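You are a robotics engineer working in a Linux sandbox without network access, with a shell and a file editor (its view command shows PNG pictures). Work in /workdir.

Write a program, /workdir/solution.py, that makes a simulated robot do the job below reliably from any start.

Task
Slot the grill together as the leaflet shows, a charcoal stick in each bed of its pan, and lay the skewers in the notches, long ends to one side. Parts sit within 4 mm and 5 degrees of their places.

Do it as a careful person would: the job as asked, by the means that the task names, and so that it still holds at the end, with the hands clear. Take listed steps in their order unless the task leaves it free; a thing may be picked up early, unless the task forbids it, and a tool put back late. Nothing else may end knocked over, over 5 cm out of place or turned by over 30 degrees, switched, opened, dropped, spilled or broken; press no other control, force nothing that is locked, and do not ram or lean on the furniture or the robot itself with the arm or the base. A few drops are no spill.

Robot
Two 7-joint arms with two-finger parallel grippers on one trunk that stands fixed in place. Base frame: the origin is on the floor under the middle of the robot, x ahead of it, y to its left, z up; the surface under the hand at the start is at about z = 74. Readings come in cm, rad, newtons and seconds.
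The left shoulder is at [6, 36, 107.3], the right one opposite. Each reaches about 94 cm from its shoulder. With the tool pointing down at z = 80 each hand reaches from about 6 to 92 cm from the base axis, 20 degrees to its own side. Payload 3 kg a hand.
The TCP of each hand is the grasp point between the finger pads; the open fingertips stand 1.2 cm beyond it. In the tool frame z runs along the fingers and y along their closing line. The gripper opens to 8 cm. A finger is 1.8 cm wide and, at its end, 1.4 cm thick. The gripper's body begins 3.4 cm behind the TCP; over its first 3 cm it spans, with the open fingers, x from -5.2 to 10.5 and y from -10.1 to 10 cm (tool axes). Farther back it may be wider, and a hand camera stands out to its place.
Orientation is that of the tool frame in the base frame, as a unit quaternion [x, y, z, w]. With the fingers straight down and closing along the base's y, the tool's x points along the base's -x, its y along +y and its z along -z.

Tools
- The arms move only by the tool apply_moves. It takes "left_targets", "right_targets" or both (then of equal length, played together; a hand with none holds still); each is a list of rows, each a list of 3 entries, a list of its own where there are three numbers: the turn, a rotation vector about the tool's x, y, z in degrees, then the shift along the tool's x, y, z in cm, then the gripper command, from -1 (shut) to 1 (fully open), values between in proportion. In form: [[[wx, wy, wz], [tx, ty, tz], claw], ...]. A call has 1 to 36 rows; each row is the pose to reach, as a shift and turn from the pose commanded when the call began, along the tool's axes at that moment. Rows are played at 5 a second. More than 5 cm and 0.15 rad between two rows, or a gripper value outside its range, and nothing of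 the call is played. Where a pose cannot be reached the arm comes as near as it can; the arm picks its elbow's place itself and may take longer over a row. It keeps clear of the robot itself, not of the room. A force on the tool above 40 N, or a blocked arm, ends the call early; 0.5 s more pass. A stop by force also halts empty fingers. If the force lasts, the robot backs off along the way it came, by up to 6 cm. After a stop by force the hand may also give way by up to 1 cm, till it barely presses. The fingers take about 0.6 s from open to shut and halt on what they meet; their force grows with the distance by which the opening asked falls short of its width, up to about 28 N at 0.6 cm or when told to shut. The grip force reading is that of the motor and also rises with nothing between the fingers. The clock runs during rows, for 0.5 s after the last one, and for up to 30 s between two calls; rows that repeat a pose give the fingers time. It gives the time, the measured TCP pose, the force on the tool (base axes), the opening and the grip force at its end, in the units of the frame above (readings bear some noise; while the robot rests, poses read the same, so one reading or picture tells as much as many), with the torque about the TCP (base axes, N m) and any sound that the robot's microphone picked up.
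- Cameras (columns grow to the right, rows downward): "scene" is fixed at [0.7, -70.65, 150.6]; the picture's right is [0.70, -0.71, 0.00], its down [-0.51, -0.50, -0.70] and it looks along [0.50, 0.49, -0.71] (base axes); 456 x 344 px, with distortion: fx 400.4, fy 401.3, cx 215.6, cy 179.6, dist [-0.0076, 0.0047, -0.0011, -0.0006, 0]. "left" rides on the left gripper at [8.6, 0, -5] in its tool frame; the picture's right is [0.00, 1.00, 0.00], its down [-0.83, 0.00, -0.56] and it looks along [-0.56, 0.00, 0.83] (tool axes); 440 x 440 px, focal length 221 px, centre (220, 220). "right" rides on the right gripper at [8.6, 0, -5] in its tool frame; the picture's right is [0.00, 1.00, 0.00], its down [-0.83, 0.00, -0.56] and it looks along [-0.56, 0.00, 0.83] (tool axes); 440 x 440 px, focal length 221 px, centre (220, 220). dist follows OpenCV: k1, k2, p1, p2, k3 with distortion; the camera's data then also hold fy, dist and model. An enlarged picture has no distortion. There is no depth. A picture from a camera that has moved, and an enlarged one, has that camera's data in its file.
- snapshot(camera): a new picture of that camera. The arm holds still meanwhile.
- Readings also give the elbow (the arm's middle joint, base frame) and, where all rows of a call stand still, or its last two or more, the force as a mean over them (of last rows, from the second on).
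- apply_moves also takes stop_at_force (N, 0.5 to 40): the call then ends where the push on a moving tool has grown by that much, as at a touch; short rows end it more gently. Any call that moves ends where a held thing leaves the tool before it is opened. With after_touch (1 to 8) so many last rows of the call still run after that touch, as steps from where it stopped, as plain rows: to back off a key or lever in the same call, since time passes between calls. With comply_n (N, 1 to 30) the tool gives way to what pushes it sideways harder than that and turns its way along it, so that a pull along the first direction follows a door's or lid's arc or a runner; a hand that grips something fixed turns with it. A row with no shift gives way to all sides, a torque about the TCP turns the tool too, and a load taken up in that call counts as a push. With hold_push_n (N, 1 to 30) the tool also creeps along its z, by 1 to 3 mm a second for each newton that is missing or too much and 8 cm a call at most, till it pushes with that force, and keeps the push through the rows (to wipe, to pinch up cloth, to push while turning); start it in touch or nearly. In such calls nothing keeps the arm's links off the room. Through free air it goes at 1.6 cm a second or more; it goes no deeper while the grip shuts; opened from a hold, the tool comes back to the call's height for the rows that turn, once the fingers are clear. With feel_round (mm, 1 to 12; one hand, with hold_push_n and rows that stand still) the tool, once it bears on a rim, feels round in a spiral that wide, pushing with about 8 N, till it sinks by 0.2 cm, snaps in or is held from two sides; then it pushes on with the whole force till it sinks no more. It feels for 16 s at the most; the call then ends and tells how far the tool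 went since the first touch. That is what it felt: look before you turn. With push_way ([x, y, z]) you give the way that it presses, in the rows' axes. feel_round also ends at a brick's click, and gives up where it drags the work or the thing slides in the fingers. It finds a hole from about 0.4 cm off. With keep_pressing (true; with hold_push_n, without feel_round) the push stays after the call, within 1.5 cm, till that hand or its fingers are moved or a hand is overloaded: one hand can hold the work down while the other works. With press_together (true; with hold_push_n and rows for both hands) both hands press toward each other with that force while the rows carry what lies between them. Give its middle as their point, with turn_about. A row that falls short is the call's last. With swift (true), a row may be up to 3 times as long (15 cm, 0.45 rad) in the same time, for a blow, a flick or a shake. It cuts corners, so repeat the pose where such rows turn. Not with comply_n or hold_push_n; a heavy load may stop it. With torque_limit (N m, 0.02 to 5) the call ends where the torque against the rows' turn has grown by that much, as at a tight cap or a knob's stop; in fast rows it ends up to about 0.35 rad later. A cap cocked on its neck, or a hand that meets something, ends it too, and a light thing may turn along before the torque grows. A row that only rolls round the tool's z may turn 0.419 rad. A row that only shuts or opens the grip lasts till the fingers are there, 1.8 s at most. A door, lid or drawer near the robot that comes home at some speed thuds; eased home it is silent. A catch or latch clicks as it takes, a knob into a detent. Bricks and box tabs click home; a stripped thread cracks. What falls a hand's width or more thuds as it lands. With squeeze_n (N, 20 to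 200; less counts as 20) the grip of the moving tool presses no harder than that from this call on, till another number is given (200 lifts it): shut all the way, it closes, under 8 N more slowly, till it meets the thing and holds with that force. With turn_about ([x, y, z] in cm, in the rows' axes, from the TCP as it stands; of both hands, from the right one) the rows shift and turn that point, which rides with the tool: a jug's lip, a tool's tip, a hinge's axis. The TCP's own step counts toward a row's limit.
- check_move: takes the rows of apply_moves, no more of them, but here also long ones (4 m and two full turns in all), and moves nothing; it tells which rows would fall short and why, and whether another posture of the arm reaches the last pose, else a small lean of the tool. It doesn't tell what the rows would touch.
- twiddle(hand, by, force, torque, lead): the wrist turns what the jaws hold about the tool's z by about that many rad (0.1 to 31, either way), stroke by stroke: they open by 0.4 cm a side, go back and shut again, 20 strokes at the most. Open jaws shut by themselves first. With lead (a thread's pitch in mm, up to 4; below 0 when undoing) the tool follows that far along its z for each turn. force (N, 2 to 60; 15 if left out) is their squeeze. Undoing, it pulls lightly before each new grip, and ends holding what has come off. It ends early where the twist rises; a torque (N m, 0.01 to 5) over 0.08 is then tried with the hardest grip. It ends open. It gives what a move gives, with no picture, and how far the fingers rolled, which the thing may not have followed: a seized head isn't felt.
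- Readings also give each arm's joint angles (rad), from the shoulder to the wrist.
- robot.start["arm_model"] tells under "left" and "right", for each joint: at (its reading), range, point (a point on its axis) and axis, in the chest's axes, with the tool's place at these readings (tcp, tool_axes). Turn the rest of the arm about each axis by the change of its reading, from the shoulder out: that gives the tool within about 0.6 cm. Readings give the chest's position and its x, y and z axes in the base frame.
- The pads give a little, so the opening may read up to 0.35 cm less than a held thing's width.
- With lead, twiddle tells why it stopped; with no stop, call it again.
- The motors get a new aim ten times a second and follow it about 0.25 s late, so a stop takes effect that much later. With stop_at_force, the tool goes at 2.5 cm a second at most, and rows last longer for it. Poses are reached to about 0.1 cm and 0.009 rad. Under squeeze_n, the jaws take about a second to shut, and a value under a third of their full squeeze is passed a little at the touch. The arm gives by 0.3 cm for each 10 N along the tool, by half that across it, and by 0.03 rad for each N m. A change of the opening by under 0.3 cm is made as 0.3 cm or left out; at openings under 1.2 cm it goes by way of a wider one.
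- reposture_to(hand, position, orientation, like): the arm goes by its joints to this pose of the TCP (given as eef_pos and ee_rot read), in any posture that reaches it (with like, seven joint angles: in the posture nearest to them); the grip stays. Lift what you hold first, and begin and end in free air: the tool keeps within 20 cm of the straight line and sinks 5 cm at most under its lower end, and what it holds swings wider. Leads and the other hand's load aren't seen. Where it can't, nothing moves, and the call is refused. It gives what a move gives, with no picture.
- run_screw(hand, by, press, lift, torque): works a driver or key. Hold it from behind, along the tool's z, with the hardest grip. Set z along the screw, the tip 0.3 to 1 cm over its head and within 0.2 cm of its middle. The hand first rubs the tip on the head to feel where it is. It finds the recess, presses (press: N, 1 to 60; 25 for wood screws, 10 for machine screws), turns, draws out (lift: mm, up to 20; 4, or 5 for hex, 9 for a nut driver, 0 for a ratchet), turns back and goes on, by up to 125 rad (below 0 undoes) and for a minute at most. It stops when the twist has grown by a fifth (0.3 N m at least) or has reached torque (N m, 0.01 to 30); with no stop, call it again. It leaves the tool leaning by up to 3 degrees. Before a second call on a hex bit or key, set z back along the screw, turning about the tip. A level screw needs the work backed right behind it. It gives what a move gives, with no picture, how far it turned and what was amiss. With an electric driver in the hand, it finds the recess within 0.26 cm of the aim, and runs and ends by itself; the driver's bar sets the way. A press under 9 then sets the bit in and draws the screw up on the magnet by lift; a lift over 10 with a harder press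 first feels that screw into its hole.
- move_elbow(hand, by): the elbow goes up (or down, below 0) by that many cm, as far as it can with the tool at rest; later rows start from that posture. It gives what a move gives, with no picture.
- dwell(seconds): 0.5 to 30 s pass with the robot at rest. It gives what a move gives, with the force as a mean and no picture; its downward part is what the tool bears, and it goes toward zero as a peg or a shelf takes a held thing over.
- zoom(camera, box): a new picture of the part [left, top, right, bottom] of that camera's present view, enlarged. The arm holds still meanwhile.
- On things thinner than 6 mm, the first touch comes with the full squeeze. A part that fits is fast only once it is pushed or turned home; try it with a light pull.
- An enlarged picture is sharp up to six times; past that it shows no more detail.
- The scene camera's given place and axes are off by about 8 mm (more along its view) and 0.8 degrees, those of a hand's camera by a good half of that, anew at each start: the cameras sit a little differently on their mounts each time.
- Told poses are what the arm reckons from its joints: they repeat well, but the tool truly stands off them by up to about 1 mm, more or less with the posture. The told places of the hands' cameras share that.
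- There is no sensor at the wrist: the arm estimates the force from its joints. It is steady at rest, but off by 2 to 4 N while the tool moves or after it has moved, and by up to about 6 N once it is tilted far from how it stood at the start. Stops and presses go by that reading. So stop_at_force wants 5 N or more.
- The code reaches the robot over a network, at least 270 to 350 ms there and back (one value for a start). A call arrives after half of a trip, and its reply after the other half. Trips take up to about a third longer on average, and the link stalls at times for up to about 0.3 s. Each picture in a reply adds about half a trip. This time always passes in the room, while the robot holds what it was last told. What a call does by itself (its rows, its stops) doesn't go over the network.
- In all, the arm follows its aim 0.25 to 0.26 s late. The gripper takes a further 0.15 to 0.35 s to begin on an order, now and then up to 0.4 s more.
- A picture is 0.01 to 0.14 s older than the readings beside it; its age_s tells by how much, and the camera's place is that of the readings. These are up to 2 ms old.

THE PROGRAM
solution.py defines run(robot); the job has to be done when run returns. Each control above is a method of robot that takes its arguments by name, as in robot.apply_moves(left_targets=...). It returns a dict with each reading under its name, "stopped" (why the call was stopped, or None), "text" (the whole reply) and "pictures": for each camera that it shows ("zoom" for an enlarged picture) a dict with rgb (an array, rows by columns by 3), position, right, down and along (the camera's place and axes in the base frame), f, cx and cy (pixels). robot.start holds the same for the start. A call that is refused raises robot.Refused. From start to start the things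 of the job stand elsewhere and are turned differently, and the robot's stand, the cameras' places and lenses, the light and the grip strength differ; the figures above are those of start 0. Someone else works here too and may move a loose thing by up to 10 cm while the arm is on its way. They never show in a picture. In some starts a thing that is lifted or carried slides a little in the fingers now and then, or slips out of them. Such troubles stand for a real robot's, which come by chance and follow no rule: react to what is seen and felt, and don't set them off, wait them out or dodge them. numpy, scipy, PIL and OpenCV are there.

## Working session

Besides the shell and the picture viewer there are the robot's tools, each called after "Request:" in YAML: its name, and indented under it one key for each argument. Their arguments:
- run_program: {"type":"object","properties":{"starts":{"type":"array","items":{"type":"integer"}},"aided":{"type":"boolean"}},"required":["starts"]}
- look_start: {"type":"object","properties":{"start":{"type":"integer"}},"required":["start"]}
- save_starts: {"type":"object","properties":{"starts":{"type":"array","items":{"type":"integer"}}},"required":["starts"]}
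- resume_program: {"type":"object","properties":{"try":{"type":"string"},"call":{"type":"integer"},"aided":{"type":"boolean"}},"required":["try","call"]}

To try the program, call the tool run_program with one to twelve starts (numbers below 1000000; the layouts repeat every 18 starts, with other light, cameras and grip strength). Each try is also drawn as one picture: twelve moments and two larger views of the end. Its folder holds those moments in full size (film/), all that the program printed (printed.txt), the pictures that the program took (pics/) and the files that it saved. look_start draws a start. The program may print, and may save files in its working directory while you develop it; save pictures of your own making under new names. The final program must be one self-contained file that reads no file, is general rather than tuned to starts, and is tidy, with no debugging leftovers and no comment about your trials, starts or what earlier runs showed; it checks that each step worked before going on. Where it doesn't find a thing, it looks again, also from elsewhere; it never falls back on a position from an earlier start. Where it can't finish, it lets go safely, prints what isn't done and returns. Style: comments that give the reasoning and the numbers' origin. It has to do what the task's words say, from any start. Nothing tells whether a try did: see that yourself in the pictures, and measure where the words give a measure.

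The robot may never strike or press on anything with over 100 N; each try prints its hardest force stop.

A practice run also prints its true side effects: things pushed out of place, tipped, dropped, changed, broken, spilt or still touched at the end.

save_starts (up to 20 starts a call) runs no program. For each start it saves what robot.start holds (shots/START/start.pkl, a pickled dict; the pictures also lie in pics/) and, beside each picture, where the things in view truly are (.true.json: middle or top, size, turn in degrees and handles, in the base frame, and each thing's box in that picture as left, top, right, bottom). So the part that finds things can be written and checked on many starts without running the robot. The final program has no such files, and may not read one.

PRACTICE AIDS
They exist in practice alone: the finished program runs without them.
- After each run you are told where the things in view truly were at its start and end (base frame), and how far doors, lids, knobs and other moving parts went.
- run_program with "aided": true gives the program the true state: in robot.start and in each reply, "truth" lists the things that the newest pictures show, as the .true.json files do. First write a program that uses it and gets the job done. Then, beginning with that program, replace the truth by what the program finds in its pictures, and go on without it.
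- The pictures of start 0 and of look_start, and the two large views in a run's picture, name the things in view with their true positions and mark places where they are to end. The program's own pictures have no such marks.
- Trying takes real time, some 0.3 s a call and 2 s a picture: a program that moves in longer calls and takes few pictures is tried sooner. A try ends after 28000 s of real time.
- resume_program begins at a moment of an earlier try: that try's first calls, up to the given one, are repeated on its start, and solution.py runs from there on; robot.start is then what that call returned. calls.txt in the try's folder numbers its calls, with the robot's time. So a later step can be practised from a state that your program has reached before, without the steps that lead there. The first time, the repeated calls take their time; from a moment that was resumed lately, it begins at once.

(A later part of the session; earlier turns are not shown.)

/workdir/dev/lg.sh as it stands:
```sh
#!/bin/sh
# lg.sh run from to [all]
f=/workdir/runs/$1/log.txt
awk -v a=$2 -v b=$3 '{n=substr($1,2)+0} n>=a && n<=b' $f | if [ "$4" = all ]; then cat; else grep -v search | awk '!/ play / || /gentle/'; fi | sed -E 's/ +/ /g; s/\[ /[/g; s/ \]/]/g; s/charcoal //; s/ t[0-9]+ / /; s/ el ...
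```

```bash
cd /workdir; dev/lg.sh 042_start101 108 200 | head -120
```

```text
#109 play l 23 [43.71 -0.24 76.28] y80.4 off 0.08 0.3 op 2.04 F [1.5, 0.1, 2.5]
#110 REPLY stopped in row 1 (left hand): the force on the tool passed its limit at 40 N (the readings are from after the stop); the commanded pose is 
#112 TROUBLE the fingers missed the pan
#130 fit base 8 [58.08 -1.12 73.84] y-84.7 step [-0.05 0.04 -0.16 0 0 -0.13] sup 0.75 err [-0.02 -0.02 -0.16]
#130 fit base 8 [58.08 -1.12 73.84] y-84.7 step [-0.05 0.04 -0.16 0 0 -0.13] sup 0.75 err [-0.02 -0.02 -0.16]
#130 fit leaflet 8 [73.44 -25.24 74.07] y-99.6 step [-0.01 0.04 -0.06 -0.01 -0.02 0.] sup 0.76 
#130 fit leaflet 8 [73.4 -25.24 74.12] y-99.6 step [0 0.01 0 0 0 0.02] sup 0.75 
#130 fit plate holder 8 [54.98 24.67 73.92] y0.8 step [0.02 0.06 -0.08 -0.01 0.01 -0.11] sup 0.62 
#130 fit plate holder 8 [54.92 24.64 73.9] y0.9 step [-0.04 0.04 -0.1 -0.01 0.01 -0.01] sup 0.62 
#130 fit skewer board 8 [49.78 -31.19 73.88] y-2.3 step [0.11 0.01 -0.12 -0.01 -0.01 -0.12] sup 0.81 
#130 fit skewer board 8 [49.69 -31.19 74.] y-2.2 step [0.02 0.01 0 0 0 -0.04] sup 0.72 
#130 fit skewer 8 [54.34 -28.31 76.13] y-92.2 step [0.01 0.02 0.08 0 -0.48 -0.03] sup 0.82 err [-0.08 -0.16 0.05]
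#130 fit skewer 8 [54.34 -28.31 76.05] y-92.2 step [0.01 0.02 0. 0. -0.09 0.01] sup 0.79 err [-0.08 -0.16 -0.04]
#130 fit skewer 8 [50.03 -28.13 76.12] y-92.1 step [-0.01 0.01 0.07 0. -0.78 0.02] sup 0.80 err [-0.09 -0.08 0.07]
#130 fit skewer 8 [50.02 -28.15 76.05] y-92.1 step [0.01 0 0. 0 -0.12 -0.02] sup 0.77 err [-0.1 -0.09 -0.04]
#130 fit skewer 8 [45.73 -28.01 76.13] y-92.0 step [0.01 0.01 0.08 0. -0.8 0.01] sup 0.76 err [-0.09 -0.16 0.07]
#130 fit skewer 8 [45.71 -28. 76.05] y-92.1 step [0. 0 0. 0 -0.12 -0.03] sup 0.74 err [-0.1 -0.14 -0.04]
#130 fit skewer 8 [58.63 -28.45 76.1] y-92.2 step [0 0.01 0.05 0 -1.01 -0.07] sup 0.87 err [-0.09 -0.1 0.06]
#130 fit skewer 8 [58.64 -28.46 76.05] y-92.1 step [0. 0.01 0. 0. -0.11 0.04] sup 0.83 err [-0.08 -0.1 -0.04]
#130 fit skewer 8 [31.47 -21.65 75.1] y-91.1 step [-0.09 -0.09 0.05 -0.01 -1.77 -0.56] sup 0.51 err [0.11 -0.1 0.1]
#130 fit skewer 8 [31.6 -21.72 75.05] y-90.4 step [-0.02 0.04 0 0 0.03 0.05] sup 0.51 err [0.28 -0.17 -0.05]
#130 fit skewer 8 [62.91 -28.65 76.09] y-92.1 step [-0.04 0. 0.04 0. -0.52 0.04] sup 0.87 err [4.19 -0.3 0.02]
#130 fit skewer 8 [62.91 -28.67 76.05] y-92.0 step [-0.01 0.01 0. 0. -0.08 0.13] sup 0.85 err [4.2 -0.32 -0.04]
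#130 fit skewer 8 [41.44 -27.95 76.1] y-92.2 step [0.02 0. 0.05 0 -0.54 -0.05] sup 0.71 err [-0.08 -0.2 0.03]
#130 fit skewer 8 [41.44 -27.93 76.05] y-92.1 step [0 0. 0. 0 -0.04 -0.04] sup 0.68 err [-0.08 -0.18 -0.05]
#130 fit stick 8 [66.13 44.01 75.49] y-29.4 step [0 0.01 -0.01 0 0. -0.24] sup 0.82 err [-0.07 -0.19 -0.01]
#130 fit stick 8 [66.13 44.01 75.5] y-29.3 step [0 0. 0 0 0. -0.14] sup 0.82 err [-0.07 -0.19 -0.]
#130 fit stick 8 [53.15 38.33 75.48] y8.1 step [0 0. -0.02 0 0 0.17] sup 0.66 err [0.05 -0.17 -0.02]
#130 fit stick 8 [53.14 38.32 75.5] y8.0 step [0 0 0 0 0 0.08] sup 0.63 err [0.04 -0.18 -0.]
#130 fit stick 8 [42.95 38.17 75.49] y-162.4 step [-0.01 0.01 -0.01 0. 0 0.14] sup 0.81 err [0.15 -0.13 -0.01]
#130 fit stick 8 [42.95 38.17 75.5] y-162.4 step [-0.01 0. 0 0. 0. 0.06] sup 0.80 err [0.15 -0.13 -0.]
#130 fit stick 8 [34.03 40.93 75.49] y43.6 step [0.02 -0.01 -0.01 0 0 0.11] sup 0.68 err [0.23 -0.17 -0.01]
#130 fit stick 8 [34.02 40.93 75.5] y43.5 step [0.01 -0.01 0 0 0 0.05] sup 0.69 err [0.22 -0.17 -0.]
#130 fit pan 8 [39.92 0.55 73.9] y-100.4 step [0.2 -0.38 -0.1 0 0 -1.82] sup 0.66 err [0.02 -0.05 -0.1]
#130 fit pan 8 [40.1 0.6 73.99] y-99.2 step [0.12 -0.21 -0.01 0. 0 -0.68] sup 0.55 err [0.2 0. -0.01]
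#130 fit pan 8 [39.72 0.58 73.61] y-100.1 step [0.03 0.03 -0.6 2.3 -0.75 0.86] sup 0.73 err [-0.11 -0.02 -0.4]
#130 fit pan 8 [39.7 0.62 73.77] y-100.4 step [0 -0.01 -0.44 1.19 -0.09 0.63] sup 0.69 err [-0.11 0 -0.24]
#130 SEARCH3 pan [39.72 0.58 73.61] y-100.1 up [0.06 0 1.] merit 1.66 err [-0.11 -0.02 -0.4] 1.8s
#130 PLAN left pan cost 0.1 from [39.92 0.55 73.9] y-100.4 to [58.08 -1.12 80.34] y-84.7 grip [0. -3.85 -2.5 0. 0. 0.] 1.2s
#133 fit pan 1 [39.7 0.42 73.82] y-99.7 step [0.16 -0.19 -0.18 0 0.03 0.65] sup 0.64 err [-0.2 -0.18 -0.18]
#133 fit pan 1 [39.7 0.42 73.82] y-99.7 step [0.16 -0.19 -0.18 0 0.03 0.65] sup 0.64 err [-0.2 -0.18 -0.18]
#135 play l 23 [35.91 1.07 76.32] y80.3 off 0.05 0.5 op 1.96 F [1.0, 0.9, 3.2]
#143 fit base 1 [58.22 -1.17 73.96] y-84.7 step [0.06 0.13 -0.04 -0.01 -0.01 -0.02] sup 0.79 err [0.12 -0.07 -0.04]
#144 fit base 1 [58.16 -1.16 73.91] y-84.6 step [-0.02 -0.06 -0.09 -0.05 -0.06 0.02] sup 0.91 err [0.06 -0.06 -0.09]
#144 fit pan 1 [58.22 -1.07 87.97] y-84.5 step [-0.22 0.17 0.4 -0.04 -0.5 0.1] sup 0.88 err [0.11 -0.16 -0.03]
#146 play l 22 [54.24 -1.77 82.59] y95.2 off 0.29 0.4 op 0.3 F [-0.4, 0.5, 3.6]
#147 fit base 1 [58.17 -1.17 73.9] y-84.7 step [-0.01 -0.05 -0.1 0.01 -0.05 0.] sup 0.85 err [0.07 -0.07 -0.1]
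#147 fit pan 1 [58.33 -1.47 80.56] y-84.5 step [0.23 0.06 -0.23 0.03 0.02 -0.04] sup 0.80 err [0.22 -0.17 0.06]
#150 fit base 1 [58.17 -1.16 73.89] y-84.7 step [-0.01 -0.05 -0.11 0. -0.08 -0.01] sup 0.86 err [0.07 -0.06 -0.11]
#150 fit pan 1 [58.27 -1.43 80.52] y-84.7 step [0.27 0.02 0.06 0.31 -0.09 0.01] sup 0.85 err [0.16 -0.13 0.02]
#150 PLAN left stick cost 0.2 from [66.13 44.01 75.49] y-29.4 to [59.04 -9.79 82.44] y5.3 grip [0. 0. -0.62 0. 0. 0.] 0.4s
#155 fit stick 1 [66.25 44.09 75.49] y-29.1 step [0.07 0.13 -0.01 0. 0. 0.29] sup 0.56 err [0.05 -0.11 -0.01]
#155 fit stick 1 [66.26 44.09 75.49] y-29.3 step [0.07 0.13 -0.01 0. 0. 0.05] sup 0.57 err [0.06 -0.11 -0.01]
#157 play l 15 [66.25 44.09 79.11] y150.9 off 0.04 0.3 op 5.18 F [1.0, -0.6, 2.3]
#158 fit stick 1 [66.18 44.11 75.49] y-30.0 step [-0.08 -0.02 -0.01 0 0. -0.88] sup 0.46 err [-0.02 -0.09 -0.01]
#158 fit stick 1 [66.18 44.11 75.5] y-30.2 step [-0.08 -0.02 0 0 0. -1.07] sup 0.47 err [-0.02 -0.09 -0.]
#158 TROUBLE the stick is not where it should be
#176 fit base 8 [58.06 -1.15 73.87] y-84.6 step [-0.04 -0.16 -0.13 -0.01 0 0.08] sup 0.70 err [-0.04 -0.05 -0.13]
#176 fit base 8 [58.05 -1.15 73.87] y-84.6 step [-0.04 -0.16 -0.13 -0.01 0 0.09] sup 0.70 err [-0.05 -0.05 -0.13]
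#176 fit leaflet 8 [73.42 -25.27 74.1] y-99.6 step [0.03 -0.02 -0.03 0 -0.01 0.03] sup 0.77 
#176 fit leaflet 8 [73.4 -25.26 74.13] y-99.6 step [0.03 -0.03 0 0 0 0.03] sup 0.76 
#176 fit plate holder 8 [54.94 24.62 73.9] y0.9 step [-0.04 -0.04 -0.1 -0.01 0.01 0.09] sup 0.67 
#176 fit plate holder 8 [54.94 24.62 73.9] y0.9 step [-0.04 -0.04 -0.1 -0.01 0.01 0.09] sup 0.68 
#176 fit skewer board 8 [49.76 -31.18 73.88] y-2.2 step [-0.02 0. -0.12 -0.01 -0.02 0.09] sup 0.79 
#176 fit skewer board 8 [49.69 -31.18 74.] y-2.2 step [-0.09 0 0 0 0 0.11] sup 0.71 
#176 fit skewer 8 [54.34 -28.28 76.11] y-92.2 step [-0.04 0. 0.06 0. -0.69 0.01] sup 0.82 err [-0.08 -0.12 0.05]
#176 fit skewer 8 [54.34 -28.3 76.05] y-92.2 step [-0.01 0. 0. 0. -0.1 0.03] sup 0.80 err [-0.08 -0.15 -0.04]
#176 fit skewer 8 [50.03 -28.13 76.12] y-92.1 step [0 0.01 0.07 0 -0.71 -0.04] sup 0.80 err [-0.08 -0.08 0.06]
#176 fit skewer 8 [50.03 -28.14 76.05] y-92.2 step [0.01 0. 0. 0 -0.11 -0.07] sup 0.77 err [-0.09 -0.09 -0.04]
#176 fit skewer 8 [45.73 -28. 76.11] y-92.1 step [-0.01 0.01 0.06 0 -0.92 -0.03] sup 0.76 err [-0.08 -0.15 0.06]
#176 fit skewer 8 [45.72 -27.99 76.05] y-92.1 step [-0.02 0 0. 0 -0.12 -0.11] sup 0.75 err [-0.1 -0.14 -0.04]
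#176 fit skewer 8 [58.63 -28.44 76.1] y-92.2 step [-0.01 0 0.05 0. -0.93 0.04] sup 0.86 err [-0.09 -0.09 0.05]
#176 fit skewer 8 [58.63 -28.46 76.05] y-92.1 step [0. 0.01 0. 0. -0.11 0.11] sup 0.84 err [-0.08 -0.1 -0.04]
#176 fit skewer 8 [31.62 -21.67 75.05] y-90.8 step [0.01 0.15 0. 0. -0.23 0.24] sup 0.56 err [0.27 -0.12 -0.03]
#176 fit skewer 8 [31.39 -21.67 75.05] y-91.1 step [0.02 -0.07 0. 0. -0.06 0.] sup 0.41 err [0.04 -0.12 -0.04]
#176 fit skewer 8 [62.92 -28.64 76.1] y-92.2 step [-0.01 0.01 0.05 0 -0.71 -0.07] sup 0.85 err [4.2 -0.28 0.04]
#176 fit skewer 8 [62.93 -28.67 76.05] y-92.0 step [0.02 0.02 0. 0. -0.1 0.06] sup 0.83 err [4.22 -0.32 -0.04]
#176 fit skewer 8 [41.46 -27.91 76.09] y-92.2 step [-0.04 0.01 0.04 0 -1. -0.02] sup 0.72 err [-0.06 -0.16 0.05]
#176 fit skewer 8 [41.45 -27.93 76.05] y-92.2 step [-0.02 0.01 0. 0 -0.06 -0.03] sup 0.70 err [-0.07 -0.18 -0.04]
#176 fit stick 8 [53.15 38.33 75.48] y8.1 step [0. 0 -0.02 0 0 0.02] sup 0.64 err [0.05 -0.17 -0.02]
#176 fit stick 8 [53.15 38.32 75.5] y8.1 step [0. -0.01 0 0 0 0.] sup 0.61 err [0.05 -0.18 -0.]
#176 fit stick 8 [42.94 38.17 75.49] y-162.4 step [0.01 0 -0.01 0. 0 -0.05] sup 0.84 err [0.14 -0.13 -0.01]
#176 fit stick 8 [42.95 38.17 75.5] y-162.4 step [0.01 0. 0 0. 0. -0.04] sup 0.83 err [0.15 -0.13 -0.]
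#176 fit stick 8 [34.01 40.92 75.49] y43.4 step [-0.01 0. -0.01 0 0 -0.08] sup 0.69 err [0.21 -0.18 -0.01]
#176 fit stick 8 [34.02 40.92 75.5] y43.5 step [-0.01 0 0 0 0 -0.01] sup 0.66 err [0.22 -0.18 -0.]
#176 fit stick 8 [66.14 44. 75.49] y-29.0 step [0.02 0.16 -0.01 0 0. -1.89] sup 0.83 err [-0.06 -0.2 -0.01]
#176 fit stick 8 [66.12 43.97 75.5] y-28.0 step [0.02 0.12 0 0 0. -0.96] sup 0.77 err [-0.08 -0.23 -0.]
#176 fit stick 8 [66.27 44.1 75.13] y152.9 step [0.16 -0.29 -0.06 4.01 -4.22 3.42] sup 0.96 err [0.07 -0.1 -0.37]
#176 fit stick 8 [66.27 44.06 75.18] y151.5 step [0.14 -0.26 -0.01 3.76 -2.06 2.04] sup 0.95 err [0.07 -0.14 -0.32]
#176 SEARCH3 stick [66.27 44.06 75.18] y151.5 up [0.03 0. 1.] merit 1.88 err [0.07 -0.14 -0.32] 0.7s
#176 PLAN left stick cost 1.2 from [66.14 44. 75.49] y-29.0 to [58.89 -9.77 82.34] y5.4 grip [-0.09 0. -0.61 0. 8. 0.] 0.4s
#179 fit stick 1 [66.26 44.1 75.49] y-29.5 step [0.06 0.14 -0.01 0 0. -0.56] sup 0.55 err [0.06 -0.1 -0.01]
#179 fit stick 1 [66.26 44.1 75.49] y-29.5 step [0.06 0.15 -0.01 0 0. -0.57] sup 0.56 err [0.06 -0.1 -0.01]
#181 play l 15 [66.7 43.85 79.08] y150.5 off 0.03 0.3 op 5.18 F [0.3, -0.2, 0.9]
#182 fit stick 1 [66.2 44.2 75.49] y-26.3 step [-0.1 0.06 -0.01 0. 0. 3.23] sup 0.45 err [0. 0. -0.01]
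#182 fit stick 1 [65.91 44.41 75.49] y-28.3 step [-0.46 0.1 -0.01 0. 0. 1.19] sup 0.54 err [-0.29 0.21 -0.01]
#182 TROUBLE the stick is not where it should be
#200 fit base 8 [58.05 -1.14 73.87] y-84.6 step [0 -0.01 -0.13 -0.01 0 -0.03] sup 0.70 err [-0.05 -0.04 -0.13]
#200 fit base 8 [58.05 -1.15 73.87] y-84.6 step [0 -0.01 -0.13 -0.01 0 -0.04] sup 0.70 err [-0.05 -0.05 -0.13]
#200 fit leaflet 8 [73.42 -25.25 74.07] y-99.6 step [-0.02 0.02 -0.05 -0.01 -0.01 -0.03] sup 0.77 
#200 fit leaflet 8 [73.39 -25.25 74.12] y-99.6 step [0 -0.01 0 0 0 -0.01] sup 0.76 
#200 fit plate holder 8 [54.91 24.67 73.91] y0.8 step [-0.02 0.05 -0.09 -0.01 0.01 -0.09] sup 0.63 
#200 fit plate holder 8 [54.93 24.68 73.92] y0.8 step [-0.01 0.06 -0.08 -0.01 0.01 -0.06] sup 0.64 
#200 fit skewer board 8 [49.77 -31.19 73.89] y-2.3 step [0.01 0 -0.11 -0.01 -0.01 -0.05] sup 0.78 
#200 fit skewer board 8 [49.74 -31.19 73.99] y-2.2 step [-0.01 -0.01 -0.01 0 0 0.01] sup 0.73 
#200 fit skewer 8 [54.33 -28.26 76.12] y-92.2 step [-0.01 -0.01 0.07 0 -0.54 -0.03] sup 0.82 err [-0.09 -0.11 0.05]
#200 fit skewer 8 [54.34 -28.28 76.05] y-92.2 step [0. 0 0. 0 -0.1 -0.01] sup 0.81 err [-0.08 -0.13 -0.04]
#200 fit skewer 8 [50.02 -28.13 76.11] y-92.1 step [0 -0.02 0.06 0. -0.62 0.02] sup 0.80 err [-0.1 -0.07 0.04]
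#200 fit skewer 8 [50.02 -28.14 76.05] y-92.2 step [0.01 -0.02 0. 0 -0.12 -0.02] sup 0.78 err [-0.1 -0.08 -0.04]
#200 fit skewer 8 [45.71 -28.01 76.12] y-92.1 step [0.01 -0.02 0.07 0 -0.65 -0.03] sup 0.77 err [-0.1 -0.16 0.05]
#200 fit skewer 8 [45.71 -28. 76.05] y-92.2 step [0. -0.03 0. 0 -0.11 -0.11] sup 0.74 err [-0.11 -0.15 -0.04]
#200 fit skewer 8 [58.62 -28.47 76.1] y-92.2 step [0.03 0 0.05 0 -0.87 -0.01] sup 0.86 err [-0.1 -0.12 0.05]
#200 fit skewer 8 [58.63 -28.46 76.05] y-92.1 step [0.02 0.01 0. 0. -0.12 0.07] sup 0.83 err [-0.08 -0.11 -0.04]
#200 fit skewer 8 [31.43 -21.64 75.09] y-91.2 step [-0.03 -0.18 0.04 0 -1.22 -0.42] sup 0.47 err [0.07 -0.09 0.05]
#200 fit skewer 8 [31.59 -21.67 75.05] y-90.6 step [0 -0.02 0 0 0.04 0.18] sup 0.54 err [0.26 -0.12 -0.05]
#200 fit skewer 8 [62.91 -28.66 76.09] y-92.2 step [0.03 -0.01 0.04 0 -0.59 -0.02] sup 0.89 err [4.19 -0.31 0.02]
#200 fit skewer 8 [62.92 -28.66 76.05] y-92.1 step [0.02 0. 0. 0. -0.09 0.09] sup 0.86 err [4.21 -0.31 -0.04]
#200 fit skewer 8 [41.42 -27.91 76.1] y-92.1 step [0. -0.03 0.05 0. -1.18 0.1] sup 0.70 err [-0.09 -0.16 0.06]
#200 fit skewer 8 [41.43 -27.89 76.05] y-92.1 step [-0.02 -0.02 0. 0. -0.06 0.03] sup 0.64 err [-0.08 -0.14 -0.04]
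#200 fit stick 8 [53.14 38.32 75.48] y8.2 step [-0.01 0 -0.02 0 0 0.12] sup 0.67 err [0.04 -0.18 -0.02]
```

```bash
cd /workdir; wc -l src/*; cat src/g_job.py
```

```text
   185 src/a_geom.py
   175 src/b_shapes.py
   264 src/c_view.py
   343 src/d_world.py
   195 src/e_arm.py
   474 src/f_plan.py
   433 src/g_job.py
  2069 total


# ---------------------------------------------------------------- the job

# Camera stations for each arm (x, y toward its side, z, yaw, pitch). From the first round the
# cameras see all that the arms reach; the second looks behind what stands in their way.
PARK = 27, 66, 114, -45, 5
UPRIGHT = 44, 30, 117, 0, 15
ROUNDS = [[UPRIGHT, (64, 28, 117, 0, 15), (52, 2, 117, 0, 20), PARK],
          [(55, 55, 115, -40, 25), (68, 40, 114, -80, 25), (62, 12, 115, 70, 25),
           (38, 15, 115, 0, 30), PARK]]
# How a part may have slid in the fingers: in their plane, hardly out of it. The pan's figure
# takes in the difference between the arms, since only the other hand's camera guides it.
IN_HAND = {**dict.fromkeys(PLATES, [0.5, 0.06, 0.4, 0.7, 3, 0.7]),
           PAN: [0.5, 0.2, 0.4, 0.7, 3, 0.7],
           **dict.fromkeys(SMALL, [0.17, 0.06, 0.13, 0.3, 1.2, 0.3])}


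class Job:
    def __init__(self, robot):
        self.arms = [Arm(robot, side) for side in ("left", "right")]
        self.world = World()
        self.planner = Planner(self.world, self.arms)
        self.other = self.planner.other
        self.stands = None

    def travel(self, arm, goal):
        # An empty hand passes over the height of the finished grill, in case things were moved.
        far = not arm.held and not close(arm.pose, goal, 6, 30)
        points = self.planner.path(arm, goal, TABLE + 18 * far)
        if not points:
            raise Trouble(f"the {arm.side} arm has no free way")
        for point in points:
            arm.move(point)

    def park(self, arm):
        if not close(arm.pose, arm.camera_at(*PARK), 1, 5):
            self.travel(arm, arm.camera_at(*PARK))

    def send(self, arm, goal):
        self.park(self.other(arm))
        self.travel(arm, goal)

    def unwind(self, arm):
        """The shoulder's first and third joint wind up against each other whenever the upper arm
        passes the upright. There, high over the table, they unwind with the tool at rest."""
        if abs(arm.angles[2]) > 0.8:
            self.send(arm, arm.camera_at(*UPRIGHT))
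            arm.reposture()

    def look(self, arm, at=None):
        other = self.other(arm)
        hand = other.pose @ hand_solid(other.opening)
        return arm.look(join([hand, other.solid(other.pose, other.opening, False)[len(hand):]]), at)

    def survey(self, thorough=False):
        self.stands, views = None, []
        for stations in ROUNDS:
            for arm in self.arms:
                self.unwind(arm)
                own = []
                for station in stations:
                    self.send(arm, arm.camera_at(*station))
                    if not arm.held:
                        arm.gap = 8
                        if arm.mount is CAMERA_MOUNT:
                            arm.calibrate()
                    own.append(self.look(arm))
                    if arm.held:
                        own[-1].hand = join([own[-1].hand, arm.held.solid])
                if arm.wood is None:
                    arm.wood = wood_colour(own)
                for view in own:
                    view.wood = arm.wood
                views += own
            if self.world.take_stock(views) and not thorough:
                break

    def steps(self):
        """The leaflet's steps for the grill as it stands: the first skewer tells the long ends'
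        side, and the beds are where the pan is, which has 3 mm of play along its length."""
        base = self.world.base
        parts = {thing.shape: thing.local for thing in self.world.riders(base)[::-1]}
        long_ends = (np.sign(parts[SKEWER][1, 0]) if SKEWER in parts
                     else self.planner.long_ends(base.pose))
        return leaflet_steps(long_ends, parts.get(PAN, PAN_PLACE))

    def fills(self, thing, place):
        """Whether a thing sits in a place of the grill: 4 mm and 5 degrees, less what is unsure."""
        return thing.parent is self.world.base and any(
            close(pose, thing.local, 0.35 * thing.slack, 4.5 * thing.slack)
            for pose in either_way(thing.shape, place))

    def state(self):
        """For each step: the shape, its open places, and the things of it that fill none."""
        for shape, places in self.steps():
            things = self.world.all(shape)
            yield (shape, [p for p in places if not any(self.fills(t, p) for t in things)],
                   [t for t in things if not any(self.fills(t, p) for p in places)])

    def grill_to_come(self, stand, shape):
        """The room that a grill on this stand will have taken by the end of this shape's step."""
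        solids = [stand @ BASE.solid]
        for part, places in self.steps():
            solids.append(swept(stand @ stack(places), part.solid))
            if part is shape:
                return join(solids)

    def detour(self, thing, stand, places):
        return self.planner.detour(thing, targets(thing.shape, stand, places),
                                   self.grill_to_come(stand, thing.shape))

    def shifting(self, base):
        """A plan that brings the bare base to where all of the grill is in reach, if it is not."""
        stands_well = not (base.parent or base.askew) and self.planner.workable(base.pose)
        if stands_well or self.world.riders(base):
            return None
        plan = self.planner.plan([base], *(self.stands or self.planner.better_stands(base)))
        # Later plans keep to this stand, since other things may be cleared out of its way first.
        self.stands = plan and (plan.target[None], 0)
        return plan

    def next_plan(self):
        """What to move next, or None when all places are filled."""
        base, planner = self.world.base, self.planner
        if base is None:
            raise Trouble("the base is not to be seen")
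        to_do = [step for step in self.state() if step[1]]
        if not to_do:
            return None
        shifting = self.shifting(base)
        stand = shifting.target if shifting else base.pose
        held = [arm.held for arm in self.arms if arm.held]
        # What the growing grill would wall in is laid aside while the hand still gets at it.
        for shape, places, things in to_do[1:]:
            for thing in things if shape not in PLATES else []:
                room = self.grill_to_come(stand, shape)
                if thing in held or not held and planner.walled_in(thing, room):
                    plan = self.detour(thing, stand, places)
                    if plan:
                        return plan
        if shifting:
            return shifting
        shape, places, things = to_do[0]
        # A part in a hand comes first, then one that lies amiss on the grill, or a fallen plate.
        things = ([thing for thing in things if thing in held]
                  or [thing for thing in things if thing.parent is base]
                  or [thing for thing in things if thing.parent is None] or things)
        if not things:
            raise Trouble(f"no {shape.name} is to be seen")
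        # The farthest place gets the first choice; a part on the grill takes the nearest place.
        middle = np.mean([thing.pose[:3, 3] for thing in things], 0)
        places.sort(key=lambda place: norm((stand @ place)[:3, 3] - middle),
                    reverse=things[0].parent is not base)
        goals = targets(shape, stand, places)
        plans = itertools.chain(
            (planner.plan(things, targets(shape, stand, [place]), limit=EASY) for place in places),
            (self.detour(thing, stand, places) for thing in things if shape not in PLATES),
            (planner.plan(things, targets(shape, stand, [place])) for place in places),
            (planner.relay(thing, goals) for thing in things if shape in PLATES),
            map(planner.drag, things))
        plan = next(filter(None, plans), None)
        if not plan:
            # If it is only just off its place, it shall not hold up the rest.
            for thing in things:
                thing.slack = 2
            raise Trouble(f"there is no way to get a {shape.name} to its place")
        return plan

    def face(self, arm, thing, pose):
        """Brings an empty hand's camera before the long side that a part has at this pose."""
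        arm.gap = 8
        self.travel(arm, self.planner.viewpoint(arm, thing, pose))

    def close_up(self, arm, thing):
        return self.look(arm, carry(thing.pose, thing.shape.corners * 1.3 - [0, 0, 2]))

    def approach(self, arm, thing, grip):
        """Brings the hand before its grip, and returns the doubt that is left about the thing."""
        spread = thing.spread
        thing.failed.append(id(grip))
        self.unwind(arm)
        if thing.shape not in SMALL:
            self.unwind(self.other(arm))
        if thing.shape in PLATES and thing.parent and not thing.askew:
            # From over its grip the camera sees a plate edge on, so it first looks at its face.
            self.park(self.other(arm))
            self.face(arm, thing, thing.pose)
            views = [self.close_up(arm, thing)]
            self.world.measure(thing.parent, views, thing.parent.spread)
            self.world.measure(thing, views, [0.3, 0.1, 0.1, 1, 0.5, 0.5])
            spread = [0.05, 0.25, 0.05, 1, 0.1, 1]
        arm.gap = grip.gap
        self.send(arm, thing.pose @ grip.pick @ STAND_OFF)
        return spread

    def close_in(self, arm, thing, grip, spread):
        """Brings the fingers to their grip after a close look. Returns False if that look shows
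        the grip to be impossible, so that the plan has to be made anew."""
        # A small thing on the table is looked at once more from just above, since it may have been
        # moved, and so is a plate that nearly fills the opening.
        twice = thing.shape in SMALL and not thing.parent or pinches(thing.shape, grip)
        for short in (3, 0) if twice else (0,):
            self.world.measure(thing, [self.look(arm)], spread)
            goal = thing.pose @ grip.pick
            if not np.isfinite(self.planner.taking(arm, thing, grip) + arm.strain(goal)):
                arm.move(self.planner.clear_of_all(arm, arm.pose))
                return False
            back = (inv(goal) @ arm.pose)[2, 3]
            arm.move(goal @ shift(z=back))
            if not arm.move(goal @ shift(z=-short), gently=True):
                raise Trouble(f"the hand met something on its way to the {thing.shape.name}")
        return True

    def grasp(self, arm, thing, grip):
        if pinches(thing.shape, grip):
            # The pads get at so thin an edge only with the fingertips on the table.
            arm.move(shift(z=-0.9) @ arm.pose, gently=True)
        # The gripper's full squeeze can crush a stalk; 20 N is its least.
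        arm.set_gap(0, squeeze_n=20 if thing.shape in SMALL else 200)
        if not -0.12 - 0.15 * grip.width < arm.opening - grip.width < 0.22:
            arm.set_gap(grip.gap)
            arm.move(arm.pose @ STAND_OFF)
            raise Trouble(f"the fingers missed the {thing.shape.name}")
        arm.held, arm.grip, arm.origin = thing, grip._replace(cost=0), (arm.pose, thing.parent)
        thing.parent, thing.local, thing.failed, thing.slack = arm, inv(grip.hold), [], 1

    def pick(self, arm, thing, grip):
        """Takes a thing and lifts it. Returns False if the plan has to be made anew."""
        if not self.close_in(arm, thing, grip, self.approach(arm, thing, grip)):
            return False
        self.grasp(arm, thing, grip)
        # A stick that has rolled in the fingers is 3 mm narrower, and would roll again in its bed.
        rolled = thing.shape is STICK and arm.opening < grip.width - 0.17
        if rolled:
            arm.grip = grip._replace(cost=EASY)
        arm.move(self.planner.clear_of_all(arm, arm.pose))
        # What can roll is not raised near the table's edge: a fall there may end on the floor.
        if thing.shape in SMALL and (inward := self.planner.off_the_edge(arm)) is not None:
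            arm.move(inward)
        return not rolled

    def drag(self, arm, thing, press, target):
        way = (target - thing.pose)[:3, 3]
        if self.close_in(arm, thing, press, self.approach(arm, thing, press)):
            self.world.lose(thing)
            # The arm's give turns each mm into over 3 N; a plate is heavy and smooth.
            arm.wipe(way, 0.25 if thing.shape in SMALL else 0.6)
            arm.move(arm.pose @ STAND_OFF)
            self.survey()

    def hand_over(self, giver, meeting, grip):
        thing, taker = giver.held, self.other(giver)
        self.send(giver, meeting @ inv(thing.local))
        taker.gap = grip.gap
        self.travel(taker, thing.pose @ grip.pick @ STAND_OFF)
        if not self.close_in(taker, thing, grip, [0.15, 0.3, 0.15, 2, 0.5, 2]):
            raise Trouble(f"the {thing.shape.name} hangs out of reach")
        self.grasp(taker, thing, grip)
        # If it has to be put away, then into the holder.
        taker.origin = next(((slot @ grip.hold, parent) for parent, shape, slot
                             in self.world.vacant_slots() if shape is thing.shape))
        giver.held = None
        giver.set_gap(8)
        giver.move(giver.pose @ STAND_OFF)

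    def watch(self, arm, thing):
        """The other hand's view of a part at the grill, brought into line with the grill as it
        was last measured, which cancels the difference between the two arms."""
        base, view = self.world.base, self.close_up(self.other(arm), thing)
        seen = self.world.expect(base, [view], [0.2, 0.2, 0.1, 0.1, 0.1, 0.3])
        view.camera = base.pose @ inv(seen) @ view.camera
        return view

    def find_grill(self, arm, view):
        """Measures the grill under a held part. The pan hides it from the hand that holds it, and
        a stick has to meet the pan, wherever in its play that sits."""
        world, shape = self.world, arm.held.shape
        if shape is STICK:
            pan, = world.all(PAN)
            world.base.pose = world.expect(pan, [view], lying_spread(PAN)) @ inv(pan.local)
        else:
            views = [self.look(self.other(arm)) if shape is PAN else view]
            world.measure(world.base, views, lying_spread(BASE))

    def find_load(self, arm, view):
        """Measures how a part sits in the fingers."""
        thing = arm.held
        pose = self.world.expect(thing, [view], IN_HAND[thing.shape])
        # The skewers differ in girth, which spoils so close a fit: only a clear slide counts.
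        if thing.shape is not SKEWER:
            thing.pose = pose
        elif not close(pose, thing.pose, 2, 12):
            raise Trouble("the skewer has slid in the fingers")

    def seat(self, arm, target):
        """Sets the held part into its place in the grill, and measures how it sits there. A large
        part is watched by the other hand, since its own camera sees it edge on."""
        thing, base = arm.held, self.world.base
        place, watched = inv(base.pose) @ target, thing.shape not in SMALL
        self.send(arm, self.planner.clear_of_all(arm, target @ inv(thing.local)))
        if watched:
            self.face(self.other(arm), thing, target)
        for _ in range(3):
            view = self.look(arm)
            self.find_grill(arm, view)
            self.find_load(arm, self.watch(arm, thing) if watched else view)
            target = base.pose @ place
            goal = release_pose(thing, target, thing.shape is STICK and abs(place[0, 3]) > 6)
            above = shift(z=arm.pose[2, 3] - goal[2, 3]) @ goal
            arm.move(above)
            if arm.move(goal, gently=True):
                if watched:
                    self.find_load(arm, self.watch(arm, thing))
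                if not watched or close(thing.pose, target, 0.4, 3):
                    break
            arm.move(above)
        else:
            raise Trouble(f"the {thing.shape.name} does not go home")
        self.let_go(arm, base)
        thing.local = place
        views = [self.watch(arm, thing) if watched else self.look(arm)]
        # A small part in its seat has its height from that; only one that is amiss may lie higher.
        self.world.measure(thing, views, SETTLED if watched else lying_spread(thing.shape))
        if not self.fills(thing, place):
            self.world.measure(thing, views, SETTLED)
        elif thing.shape in PLATES:
            # Its slot holds a plate more exactly than the camera measures it.
            thing.local = place

    def set_down(self, arm, goal, parent=None):
        """Lowers the hand to the goal, or till its load touches, and lets go. It comes from high
        enough for a load that hangs from the fingers."""
        self.send(arm, self.planner.clear_of_all(arm, shift(z=5) @ goal))
        arm.move(goal, gently=True)
        self.let_go(arm, parent)

    def put_back(self, arm):
        """Returns the load to where it was taken. Off the grill it may catch on something and
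        drop the rest of the way, so it is left to the survey to find it."""
        thing = arm.held
        self.set_down(arm, *arm.origin)
        if thing.parent is not self.world.base:
            self.world.lose(thing)

    def put(self, arm, target):
        thing, goal = arm.held, release_pose(arm.held, target)
        if on_grill(goal):
            self.seat(arm, target)
        else:
            self.set_down(arm, goal)
            self.world.measure(thing, [self.look(arm)], lying_spread(thing.shape))

    def let_go(self, arm, parent):
        arm.held.attach(parent)
        arm.held = None
        arm.set_gap(release_gap(arm.grip))
        arm.move(arm.pose @ STAND_OFF)

    def back_off(self):
        """Brings the hands clear of the work, and notes whether they still hold what they did."""
        for arm in self.arms:
            if arm.held:
                arm.set_gap(0)
            if arm.lost_hold():
                self.world.lose(arm.held)
                arm.held = None
            if arm.pose[2, 3] < TABLE + 22:
                arm.move(self.planner.clear_of_all(arm, arm.pose))

    def carry_out(self, plan):
        """Returns whether a thing was put where the plan has it."""
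        _, arm, thing, grip, target, relay = plan
        if grip.width == 0:
            self.drag(arm, thing, grip, target)
        elif arm.held or self.pick(arm, thing, grip):
            if not relay:
                self.put(arm, target)
                return True
            self.hand_over(arm, target, relay)
        return False

    def work(self):
        """Moves part after part. It surveys the table first, after any trouble, and to check the
        result, and it gives up after five troubles in a row or four moves for each part."""
        troubles = moves = 0
        while troubles < 5 and moves < 64:
            try:
                self.back_off()
                for arm in self.arms:
                    # A load is not carried about for a survey, but a plate goes back into its
                    # holder only at need. If putting it back has failed, the survey comes first.
                    if arm.held:
                        upright = arm.held.shape in PLATES and not pinches(arm.held.shape, arm.grip)
                        if troubles == 3 or troubles == 1 and not upright:
                            self.put_back(arm)
                self.survey(thorough=troubles > 1)
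                surveyed = moves
                while moves < 64 and (plan := self.next_plan()):
                    moves += 1
                    if self.carry_out(plan):
                        troubles = 0
                if moves == surveyed:
                    return
            except Trouble as trouble:
                print(f"Trouble: {trouble}.")
                troubles += 1

    def finish(self):
        """Leaves the hands empty and out of the way, and tells what is not done."""
        try:
            self.back_off()
            for arm in self.arms:
                if arm.held:
                    self.put_back(arm)
                self.park(arm)
        except Trouble as trouble:
            print(f"The hands are not clear: {trouble}.")
        if self.world.base is None:
            print("Not done: the grill's base was not found.")
            return
        for thing in self.world.things:
            thing.slack = 1
        undone = [f"{len(places)} x {shape.name}" for shape, places, _ in self.state() if places]
        print(f"Not done: {', '.join(undone)}." if undone else "The grill is built and laid.")


def run(robot):
    job = Job(robot)
    try:
        job.work()
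    finally:
        job.finish()
```

```bash
cd /workdir; cat src/d_world.py
```

```text
# ---------------------------------------------------------------- what stands where

class Thing:
    """A shape at a pose. It rides with its parent (the base, the holder or a hand), if any, and
    it is askew if it has fallen so that it does not lie level."""

    def __init__(self, shape, pose, parent=None, askew=False):
        self.shape, self.parent, self.askew = shape, parent, askew
        self.pose = pose
        # The grips that have failed on it, and a factor on how far it may be off its place.
        self.failed, self.slack = [], 1

    @property
    def pose(self):
        return self.parent.pose @ self.local if self.parent else self.local

    @pose.setter
    def pose(self, pose):
        self.local = inv(self.parent.pose) @ pose if self.parent else pose

    @property
    def solid(self):
        return self.pose @ self.shape.solid

    @property
    def spread(self):
        """The doubt about its pose after a survey."""
        return 0.3 * self.shape.unit_step if self.askew else lying_spread(self.shape)

    def attach(self, parent):
        pose = self.pose
        self.parent, self.askew = parent, False
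        self.pose = pose


def assembled(shape, parts):
    """One shape of a thing and of the (shape, pose) parts that ride with it. Only plates have so
    little play in their seats that their edges tell where the whole stands."""
    members = [(shape, np.eye(4))] + parts
    return Shape(shape.name, join([pose @ member.solid for member, pose in members]),
                 np.vstack([carry_edges(pose, member.edges) for member, pose in members
                            if member is shape or member in PLATES]),
                 [(colour, weight, carry(pose, points)) for member, pose in members
                  for colour, weight, points in member.standing],
                 join([pose @ member.core for member, pose in members]))


def righted(shape, pose):
    """A pose that fills the same place, rolled as far upright as the shape's symmetry allows."""
    roll = np.degrees(np.arctan2(pose[2, 1], pose[2, 2]))
    return pose @ turn(x=-{SKEWER.name: roll, STICK.name: 60 * round(roll / 60)}.get(shape.name, 0))


def lowest(shape, poses):
    return carry(poses, shape.corners)[..., 2].min(-1)


def at_rest(shape):
    """The pose in which a shape lies on a level floor at the origin; a plate lies on its face."""
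    pose = turn(x=90 * (shape in PLATES))
    return shift(z=-lowest(shape, pose)) @ pose


def lying_spread(shape):
    """The doubt about a thing that was seen lying there; a skewer may lean on the board's edge."""
    swing = 40 / np.ptp(shape.corners[:, 0])
    if shape is SKEWER:
        return np.array([0.4, 0.3, 0.05, 0.01, 1, 2])
    if shape in PLATES:
        return np.array([0.4, 0.02, 0.4, 0.05, swing, 0.05])
    return np.array([0.4, 0.4, 0.02 if shape is STICK else 0.05, 0.05, 0.05, swing])


# What the job has. Large things come first, since what is found is left out of later searches.
INVENTORY = [(BASE, 1), (LEAFLET, 1), (HOLDER, 1), (PAN, 1), (TRAY, 1), (SIDE_PLATE, 2),
             (END_PLATE, 2), (SKEWER, 7), (STICK, 4)]
SMALL = SKEWER, STICK
PLATES = END_PLATE, SIDE_PLATE
# How far a part that was let go may have settled from where it was held.
SETTLED = [0.3, 0.3, 0.2, 1.5, 1.5, 1.5]
# The merit of a find is the share of its edges plus that of its colours that the pictures show.
Find = namedtuple("Find", "merit pose")
NOTHING = Find(1.15, None)
TABLE_SOLID = box((0, 130), 100, (TABLE - 5, TABLE))


class World:
    """The things found so far, and the finding and measuring of them in pictures."""

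    def __init__(self):
        self.things, self.lost = [], []
        self.footholds = np.zeros((0, 2), np.float32)
        self.rng = np.random.default_rng(0)

    def all(self, shape):
        return [thing for thing in self.things if thing.shape is shape]

    @property
    def base(self):
        return next(iter(self.all(BASE)), None)

    def riders(self, thing):
        return [other for other in self.things if other.parent is thing]

    def group(self, thing):
        return [thing, *self.riders(thing)]

    def solid(self, *without):
        """Everything but these things, their riders, and what is in a hand."""
        return join([thing.solid for thing in self.things
                     if thing not in without and thing.parent not in without
                     and not isinstance(thing.parent, Arm)])

    def whole(self, thing):
        return assembled(thing.shape, [(rider.shape, rider.local) for rider in self.riders(thing)])

    def vacant_slots(self):
        """(parent, shape, pose) of the empty slots for plates in the holder and the grill."""
        slots = [(holder, *place) for holder in self.all(HOLDER) for place in HOLDER_PLACES]
        slots += [(base, shape, place) for base in self.all(BASE)
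                  for shape, places in leaflet_steps(1) if shape in PLATES for place in places]
        return [(parent, shape, parent.pose @ slot) for parent, shape, slot in slots
                if all(abs((inv(slot) @ plate.local)[1, 3]) > 2
                       for plate in self.riders(parent) if plate.shape is shape)]

    def inside_table(self, place):
        """How far a place lies inside the ring of places where things stood, all on the table."""
        outline = cv2.convexHull(self.footholds)
        return cv2.pointPolygonTest(outline, (float(place[0]), float(place[1])), True)

    def fit(self, shape, pose, spread, views, others):
        """The pose that fits the pictures' edges, and the share of the edges that they show."""
        def sights(guess):
            solid = join([others, guess @ shape.core])
            return [(view, view.visible_edges(guess, shape.edges, solid, 900 // len(views)))
                    for view in views]

        pose, support = fit_edges(pose, np.array(spread, float), sights)
        return righted(shape, pose), support

    def floor(self, places):
        """The height of what lies under these places: the table, or the skewer board on it."""
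        on_board = [(abs(carry(inv(board.solid[0]), places)[:, :2]) < 1).all(1)
                    for board in self.all(TRAY)]
        return TABLE + sum(on_board, np.zeros(len(places)))

    def lying(self, shape, pose):
        """The pose made level and set down."""
        floor = self.floor(pose[None, :3, 3])[0] if shape in SMALL else TABLE
        return shift(*pose[:2, 3], floor) @ spin(heading(pose[:3, 0])) @ at_rest(shape)

    def guess(self, thing):
        return thing.pose if thing.parent or thing.askew else self.lying(thing.shape, thing.pose)

    def sight(self, thing, views, spread):
        """The pose in which the views show a thing with its riders, or None if they do not."""
        guess = self.guess(thing)
        loads = [other.solid for other in self.things
                 if isinstance(other.parent, Arm) and other is not thing]
        shape, others = self.whole(thing), join([self.solid(thing), *loads])
        best, bar = None, 0.5
        # After a middling fit it may be farther off than thought, but that has to fit much better.
        for scale in (1, np.where(np.array(spread) > 0.1, 3, 1)):
            pose, support = self.fit(shape, guess, np.multiply(spread, scale), views, others)
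            if support > bar:
                best, bar = pose, support + 0.12
            if bar > 0.9:
                break
            bar = max(bar, 0.75)
        return best

    def expect(self, thing, views, spread):
        pose = self.sight(thing, views, spread)
        if pose is None:
            raise Trouble(f"the {thing.shape.name} is not where it should be")
        return pose

    def measure(self, thing, views, spread):
        thing.pose = self.expect(thing, views, spread)

    def masks(self, views, *without):
        return [view.uncovered(self.solid(*without, *self.all(TRAY))) for view in views]

    def confirm(self, shape, guess, spread, views, masks, *without):
        """The find near a guess that both edges and colours bear out. Since strong edges nearby
        can draw a fit away, a second one keeps close to the guess."""
        best = NOTHING
        for scale in (1, 0.2):
            pose, support = self.fit(shape, guess, scale * spread, views, self.solid(*without))
            like = likeness(shape, pose, views, masks)
            if min(like, support) > 0.45 and like + support > best.merit:
                best = Find(like + support, pose)
        return best

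    def search(self, shape, rests, spread, possible, views, masks, *without):
        """The find of a shape that lies as one of the rests, at a pose that is possible."""
        refuted = []

        def allowed(poses):
            # Nearer than 22 cm stands the robot itself.
            places = poses[:, :3, 3]
            return np.all([possible(poses), places[:, 0] > 22, norm(places[:, :2], axis=1) < 130,
                           *(norm(places - place, axis=1) > 3 for place in refuted)], 0)

        for _ in range(3):
            guess = likeliest_pose(shape, rests, spread, views, masks, allowed, self.rng)
            if guess is None:
                break
            find = self.confirm(shape, guess, spread, views, masks, *without)
            if find is not NOTHING:
                return find
            refuted.append(guess[:3, 3])
        return NOTHING

    def search_level(self, shape, views, *without):
        """Looks for a thing that lies level on the table or, if it is small, on the board."""
        def on_floor(poses):
            floor = self.floor(poses[:, :3, 3]) if shape in SMALL else TABLE
            return abs(poses[:, 2, 3] - at_rest(shape)[2, 3] - floor) < 0.5

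        rests = stack(shift(z=TABLE + board) @ at_rest(shape) for board in (0, shape in SMALL))
        return self.search(shape, rests, lying_spread(shape), on_floor, views,
                           self.masks(views, *without), *without)

    def search_askew(self, lost, views, on_grill):
        """Looks for a thing that lies anyhow near where it was lost: on the table or on something
        low, or else on the grill. There only the parts of its own colour can be masked out."""
        shape, colour = lost.shape, lost.shape.patches[0][0]
        if on_grill:
            heights, middle, radius = range(2, 15), self.base.pose[:3, 3], 19
            alike = join(thing.solid for thing in self.things if thing.shape is LEAFLET
                         or any(patch[0] == colour for patch in thing.shape.patches))
            masks = [view.uncovered(alike) for view in views]
        else:
            heights, middle, radius, masks = range(3), lost.pose[:3, 3], 25, self.masks(views)

        def near(poses):
            height = lowest(shape, poses) - TABLE
            return ((norm((poses[:, :3, 3] - middle)[:, :2], axis=1) < radius)
                    & (height > heights[0] - 0.7) & (height < heights[-1] + 1.3))

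        tilts = steps_to_poses(self.rng.normal(size=(200, 6)) * [0, 0, 0, 25, 15, 0])
        rests = stack(shift(z=TABLE + height - lowest(shape, tilt)) @ tilt
                      for tilt in tilts @ at_rest(shape) for height in heights)
        return self.search(shape, rests, 0.6 * shape.unit_step, near, views, masks)

    def lose(self, thing):
        """Notes that it is no longer known where a thing is."""
        thing.attach(None)
        self.things.remove(thing)
        self.lost.append(thing)

    def enter(self, shape, pose, parent=None, askew=False):
        """Notes a find. If it is a thing that was lost, its failed grips still count."""
        thing = Thing(shape, pose, parent, askew)
        for lost in [lost for lost in self.lost if lost.shape is shape][:1]:
            self.lost.remove(lost)
            thing.failed = lost.failed
        self.things.append(thing)
        return thing

    def check_table(self, views):
        """Checks what stands on the table. What a grip has failed on is looked for afresh."""
        for thing in [thing for thing in self.things if thing.failed]:
            if thing.parent in (None, *self.all(HOLDER)):
                self.lose(thing)
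        for thing in [thing for thing in self.things if thing.parent is None]:
            if self.riders(thing):
                pose = self.sight(thing, views, thing.spread)
                if pose is None:
                    pose = self.search_level(self.whole(thing), views, thing).pose
                if pose is not None:
                    thing.pose = pose
            elif thing.shape is not HOLDER:
                pose = self.confirm(thing.shape, self.guess(thing), thing.spread, views,
                                    self.masks(views, thing), thing).pose
                if pose is None:
                    self.lose(thing)
                else:
                    thing.pose = pose

    def check_grill(self, views):
        """Checks the loose parts that lie uppermost on the grill. A close look has told their
        places better than a survey does, so they count as moved only if they are far off."""
        parts = self.riders(self.base) if self.base else []
        covered = any(part.shape is SKEWER for part in parts)
        for part in parts:
            if part.shape is SKEWER or part.shape is STICK and not covered:
                # Most likely it still lies in its seat, which fixes its height and its roll.
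                others = self.solid(part)
                pose, support = self.fit(part.shape, part.pose, part.spread, views, others)
                if support < 0.55:
                    pose = self.sight(part, views, SETTLED)
                if pose is None:
                    self.lose(part)
                elif not close(pose, part.pose, 0.6, 6):
                    part.pose = pose

    def check_slots(self, views):
        """Looks for lost plates in the vacant slots of the holder and the grill, anywhere along
        them. A plate that is there shows over two thirds of its edges; by chance, half may fit."""
        for parent, shape, slot in self.vacant_slots():
            if len(self.all(shape)) < 2:
                fits = [self.fit(shape, slot @ shift(x), [0.6, 0.3, 0.05, 1, 0.1, 1],
                                 views, self.solid()) for x in (0, *both(1.5, 3))]
                pose, support = max(fits, key=lambda fit: fit[1])
                play = 0.4 if parent is self.base else 1.5
                if support > 0.58 and abs(step_between(slot, pose)[1]) < play:
                    self.enter(shape, pose, parent)

    def find(self, shape, views):
        """Looks for one more thing of this shape; returns whether there is one."""
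        parts = HOLDER_PLACES if shape is HOLDER else []
        best = level = self.search_level(assembled(shape, parts) if parts else shape, views)
        parent = None
        for lost in [lost for lost in self.lost if lost.shape is shape]:
            # With its greater freedom, a leaning pose has to fit clearly better than a level one.
            rival = self.search_askew(lost, views, on_grill=False)
            if rival.merit > best.merit + 0.15:
                best = rival
            if best is NOTHING and self.base:
                best, parent = self.search_askew(lost, views, on_grill=True), self.base
                break
        if best is NOTHING:
            return False
        thing = self.enter(shape, best.pose, parent, askew=best is not level)
        self.things += [Thing(part, best.pose @ place, thing) for part, place in parts]
        # What is large stands on the table with all of its foot; a skewer may overhang.
        foot = carry(best.pose, shape.corners * (shape is not SKEWER))[:, :2]
        self.footholds = np.vstack([self.footholds, foot], dtype=np.float32)
        return True

    def take_stock(self, views):
        """Checks what is known and looks for what is not; returns whether all things are found."""
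        self.check_table(views)
        self.check_grill(views)
        self.check_slots(views)
        for shape, count in INVENTORY:
            while len(self.all(shape)) < count and self.find(shape, views):
                pass
        return not self.lost and all(len(self.all(shape)) == count for shape, count in INVENTORY)
```

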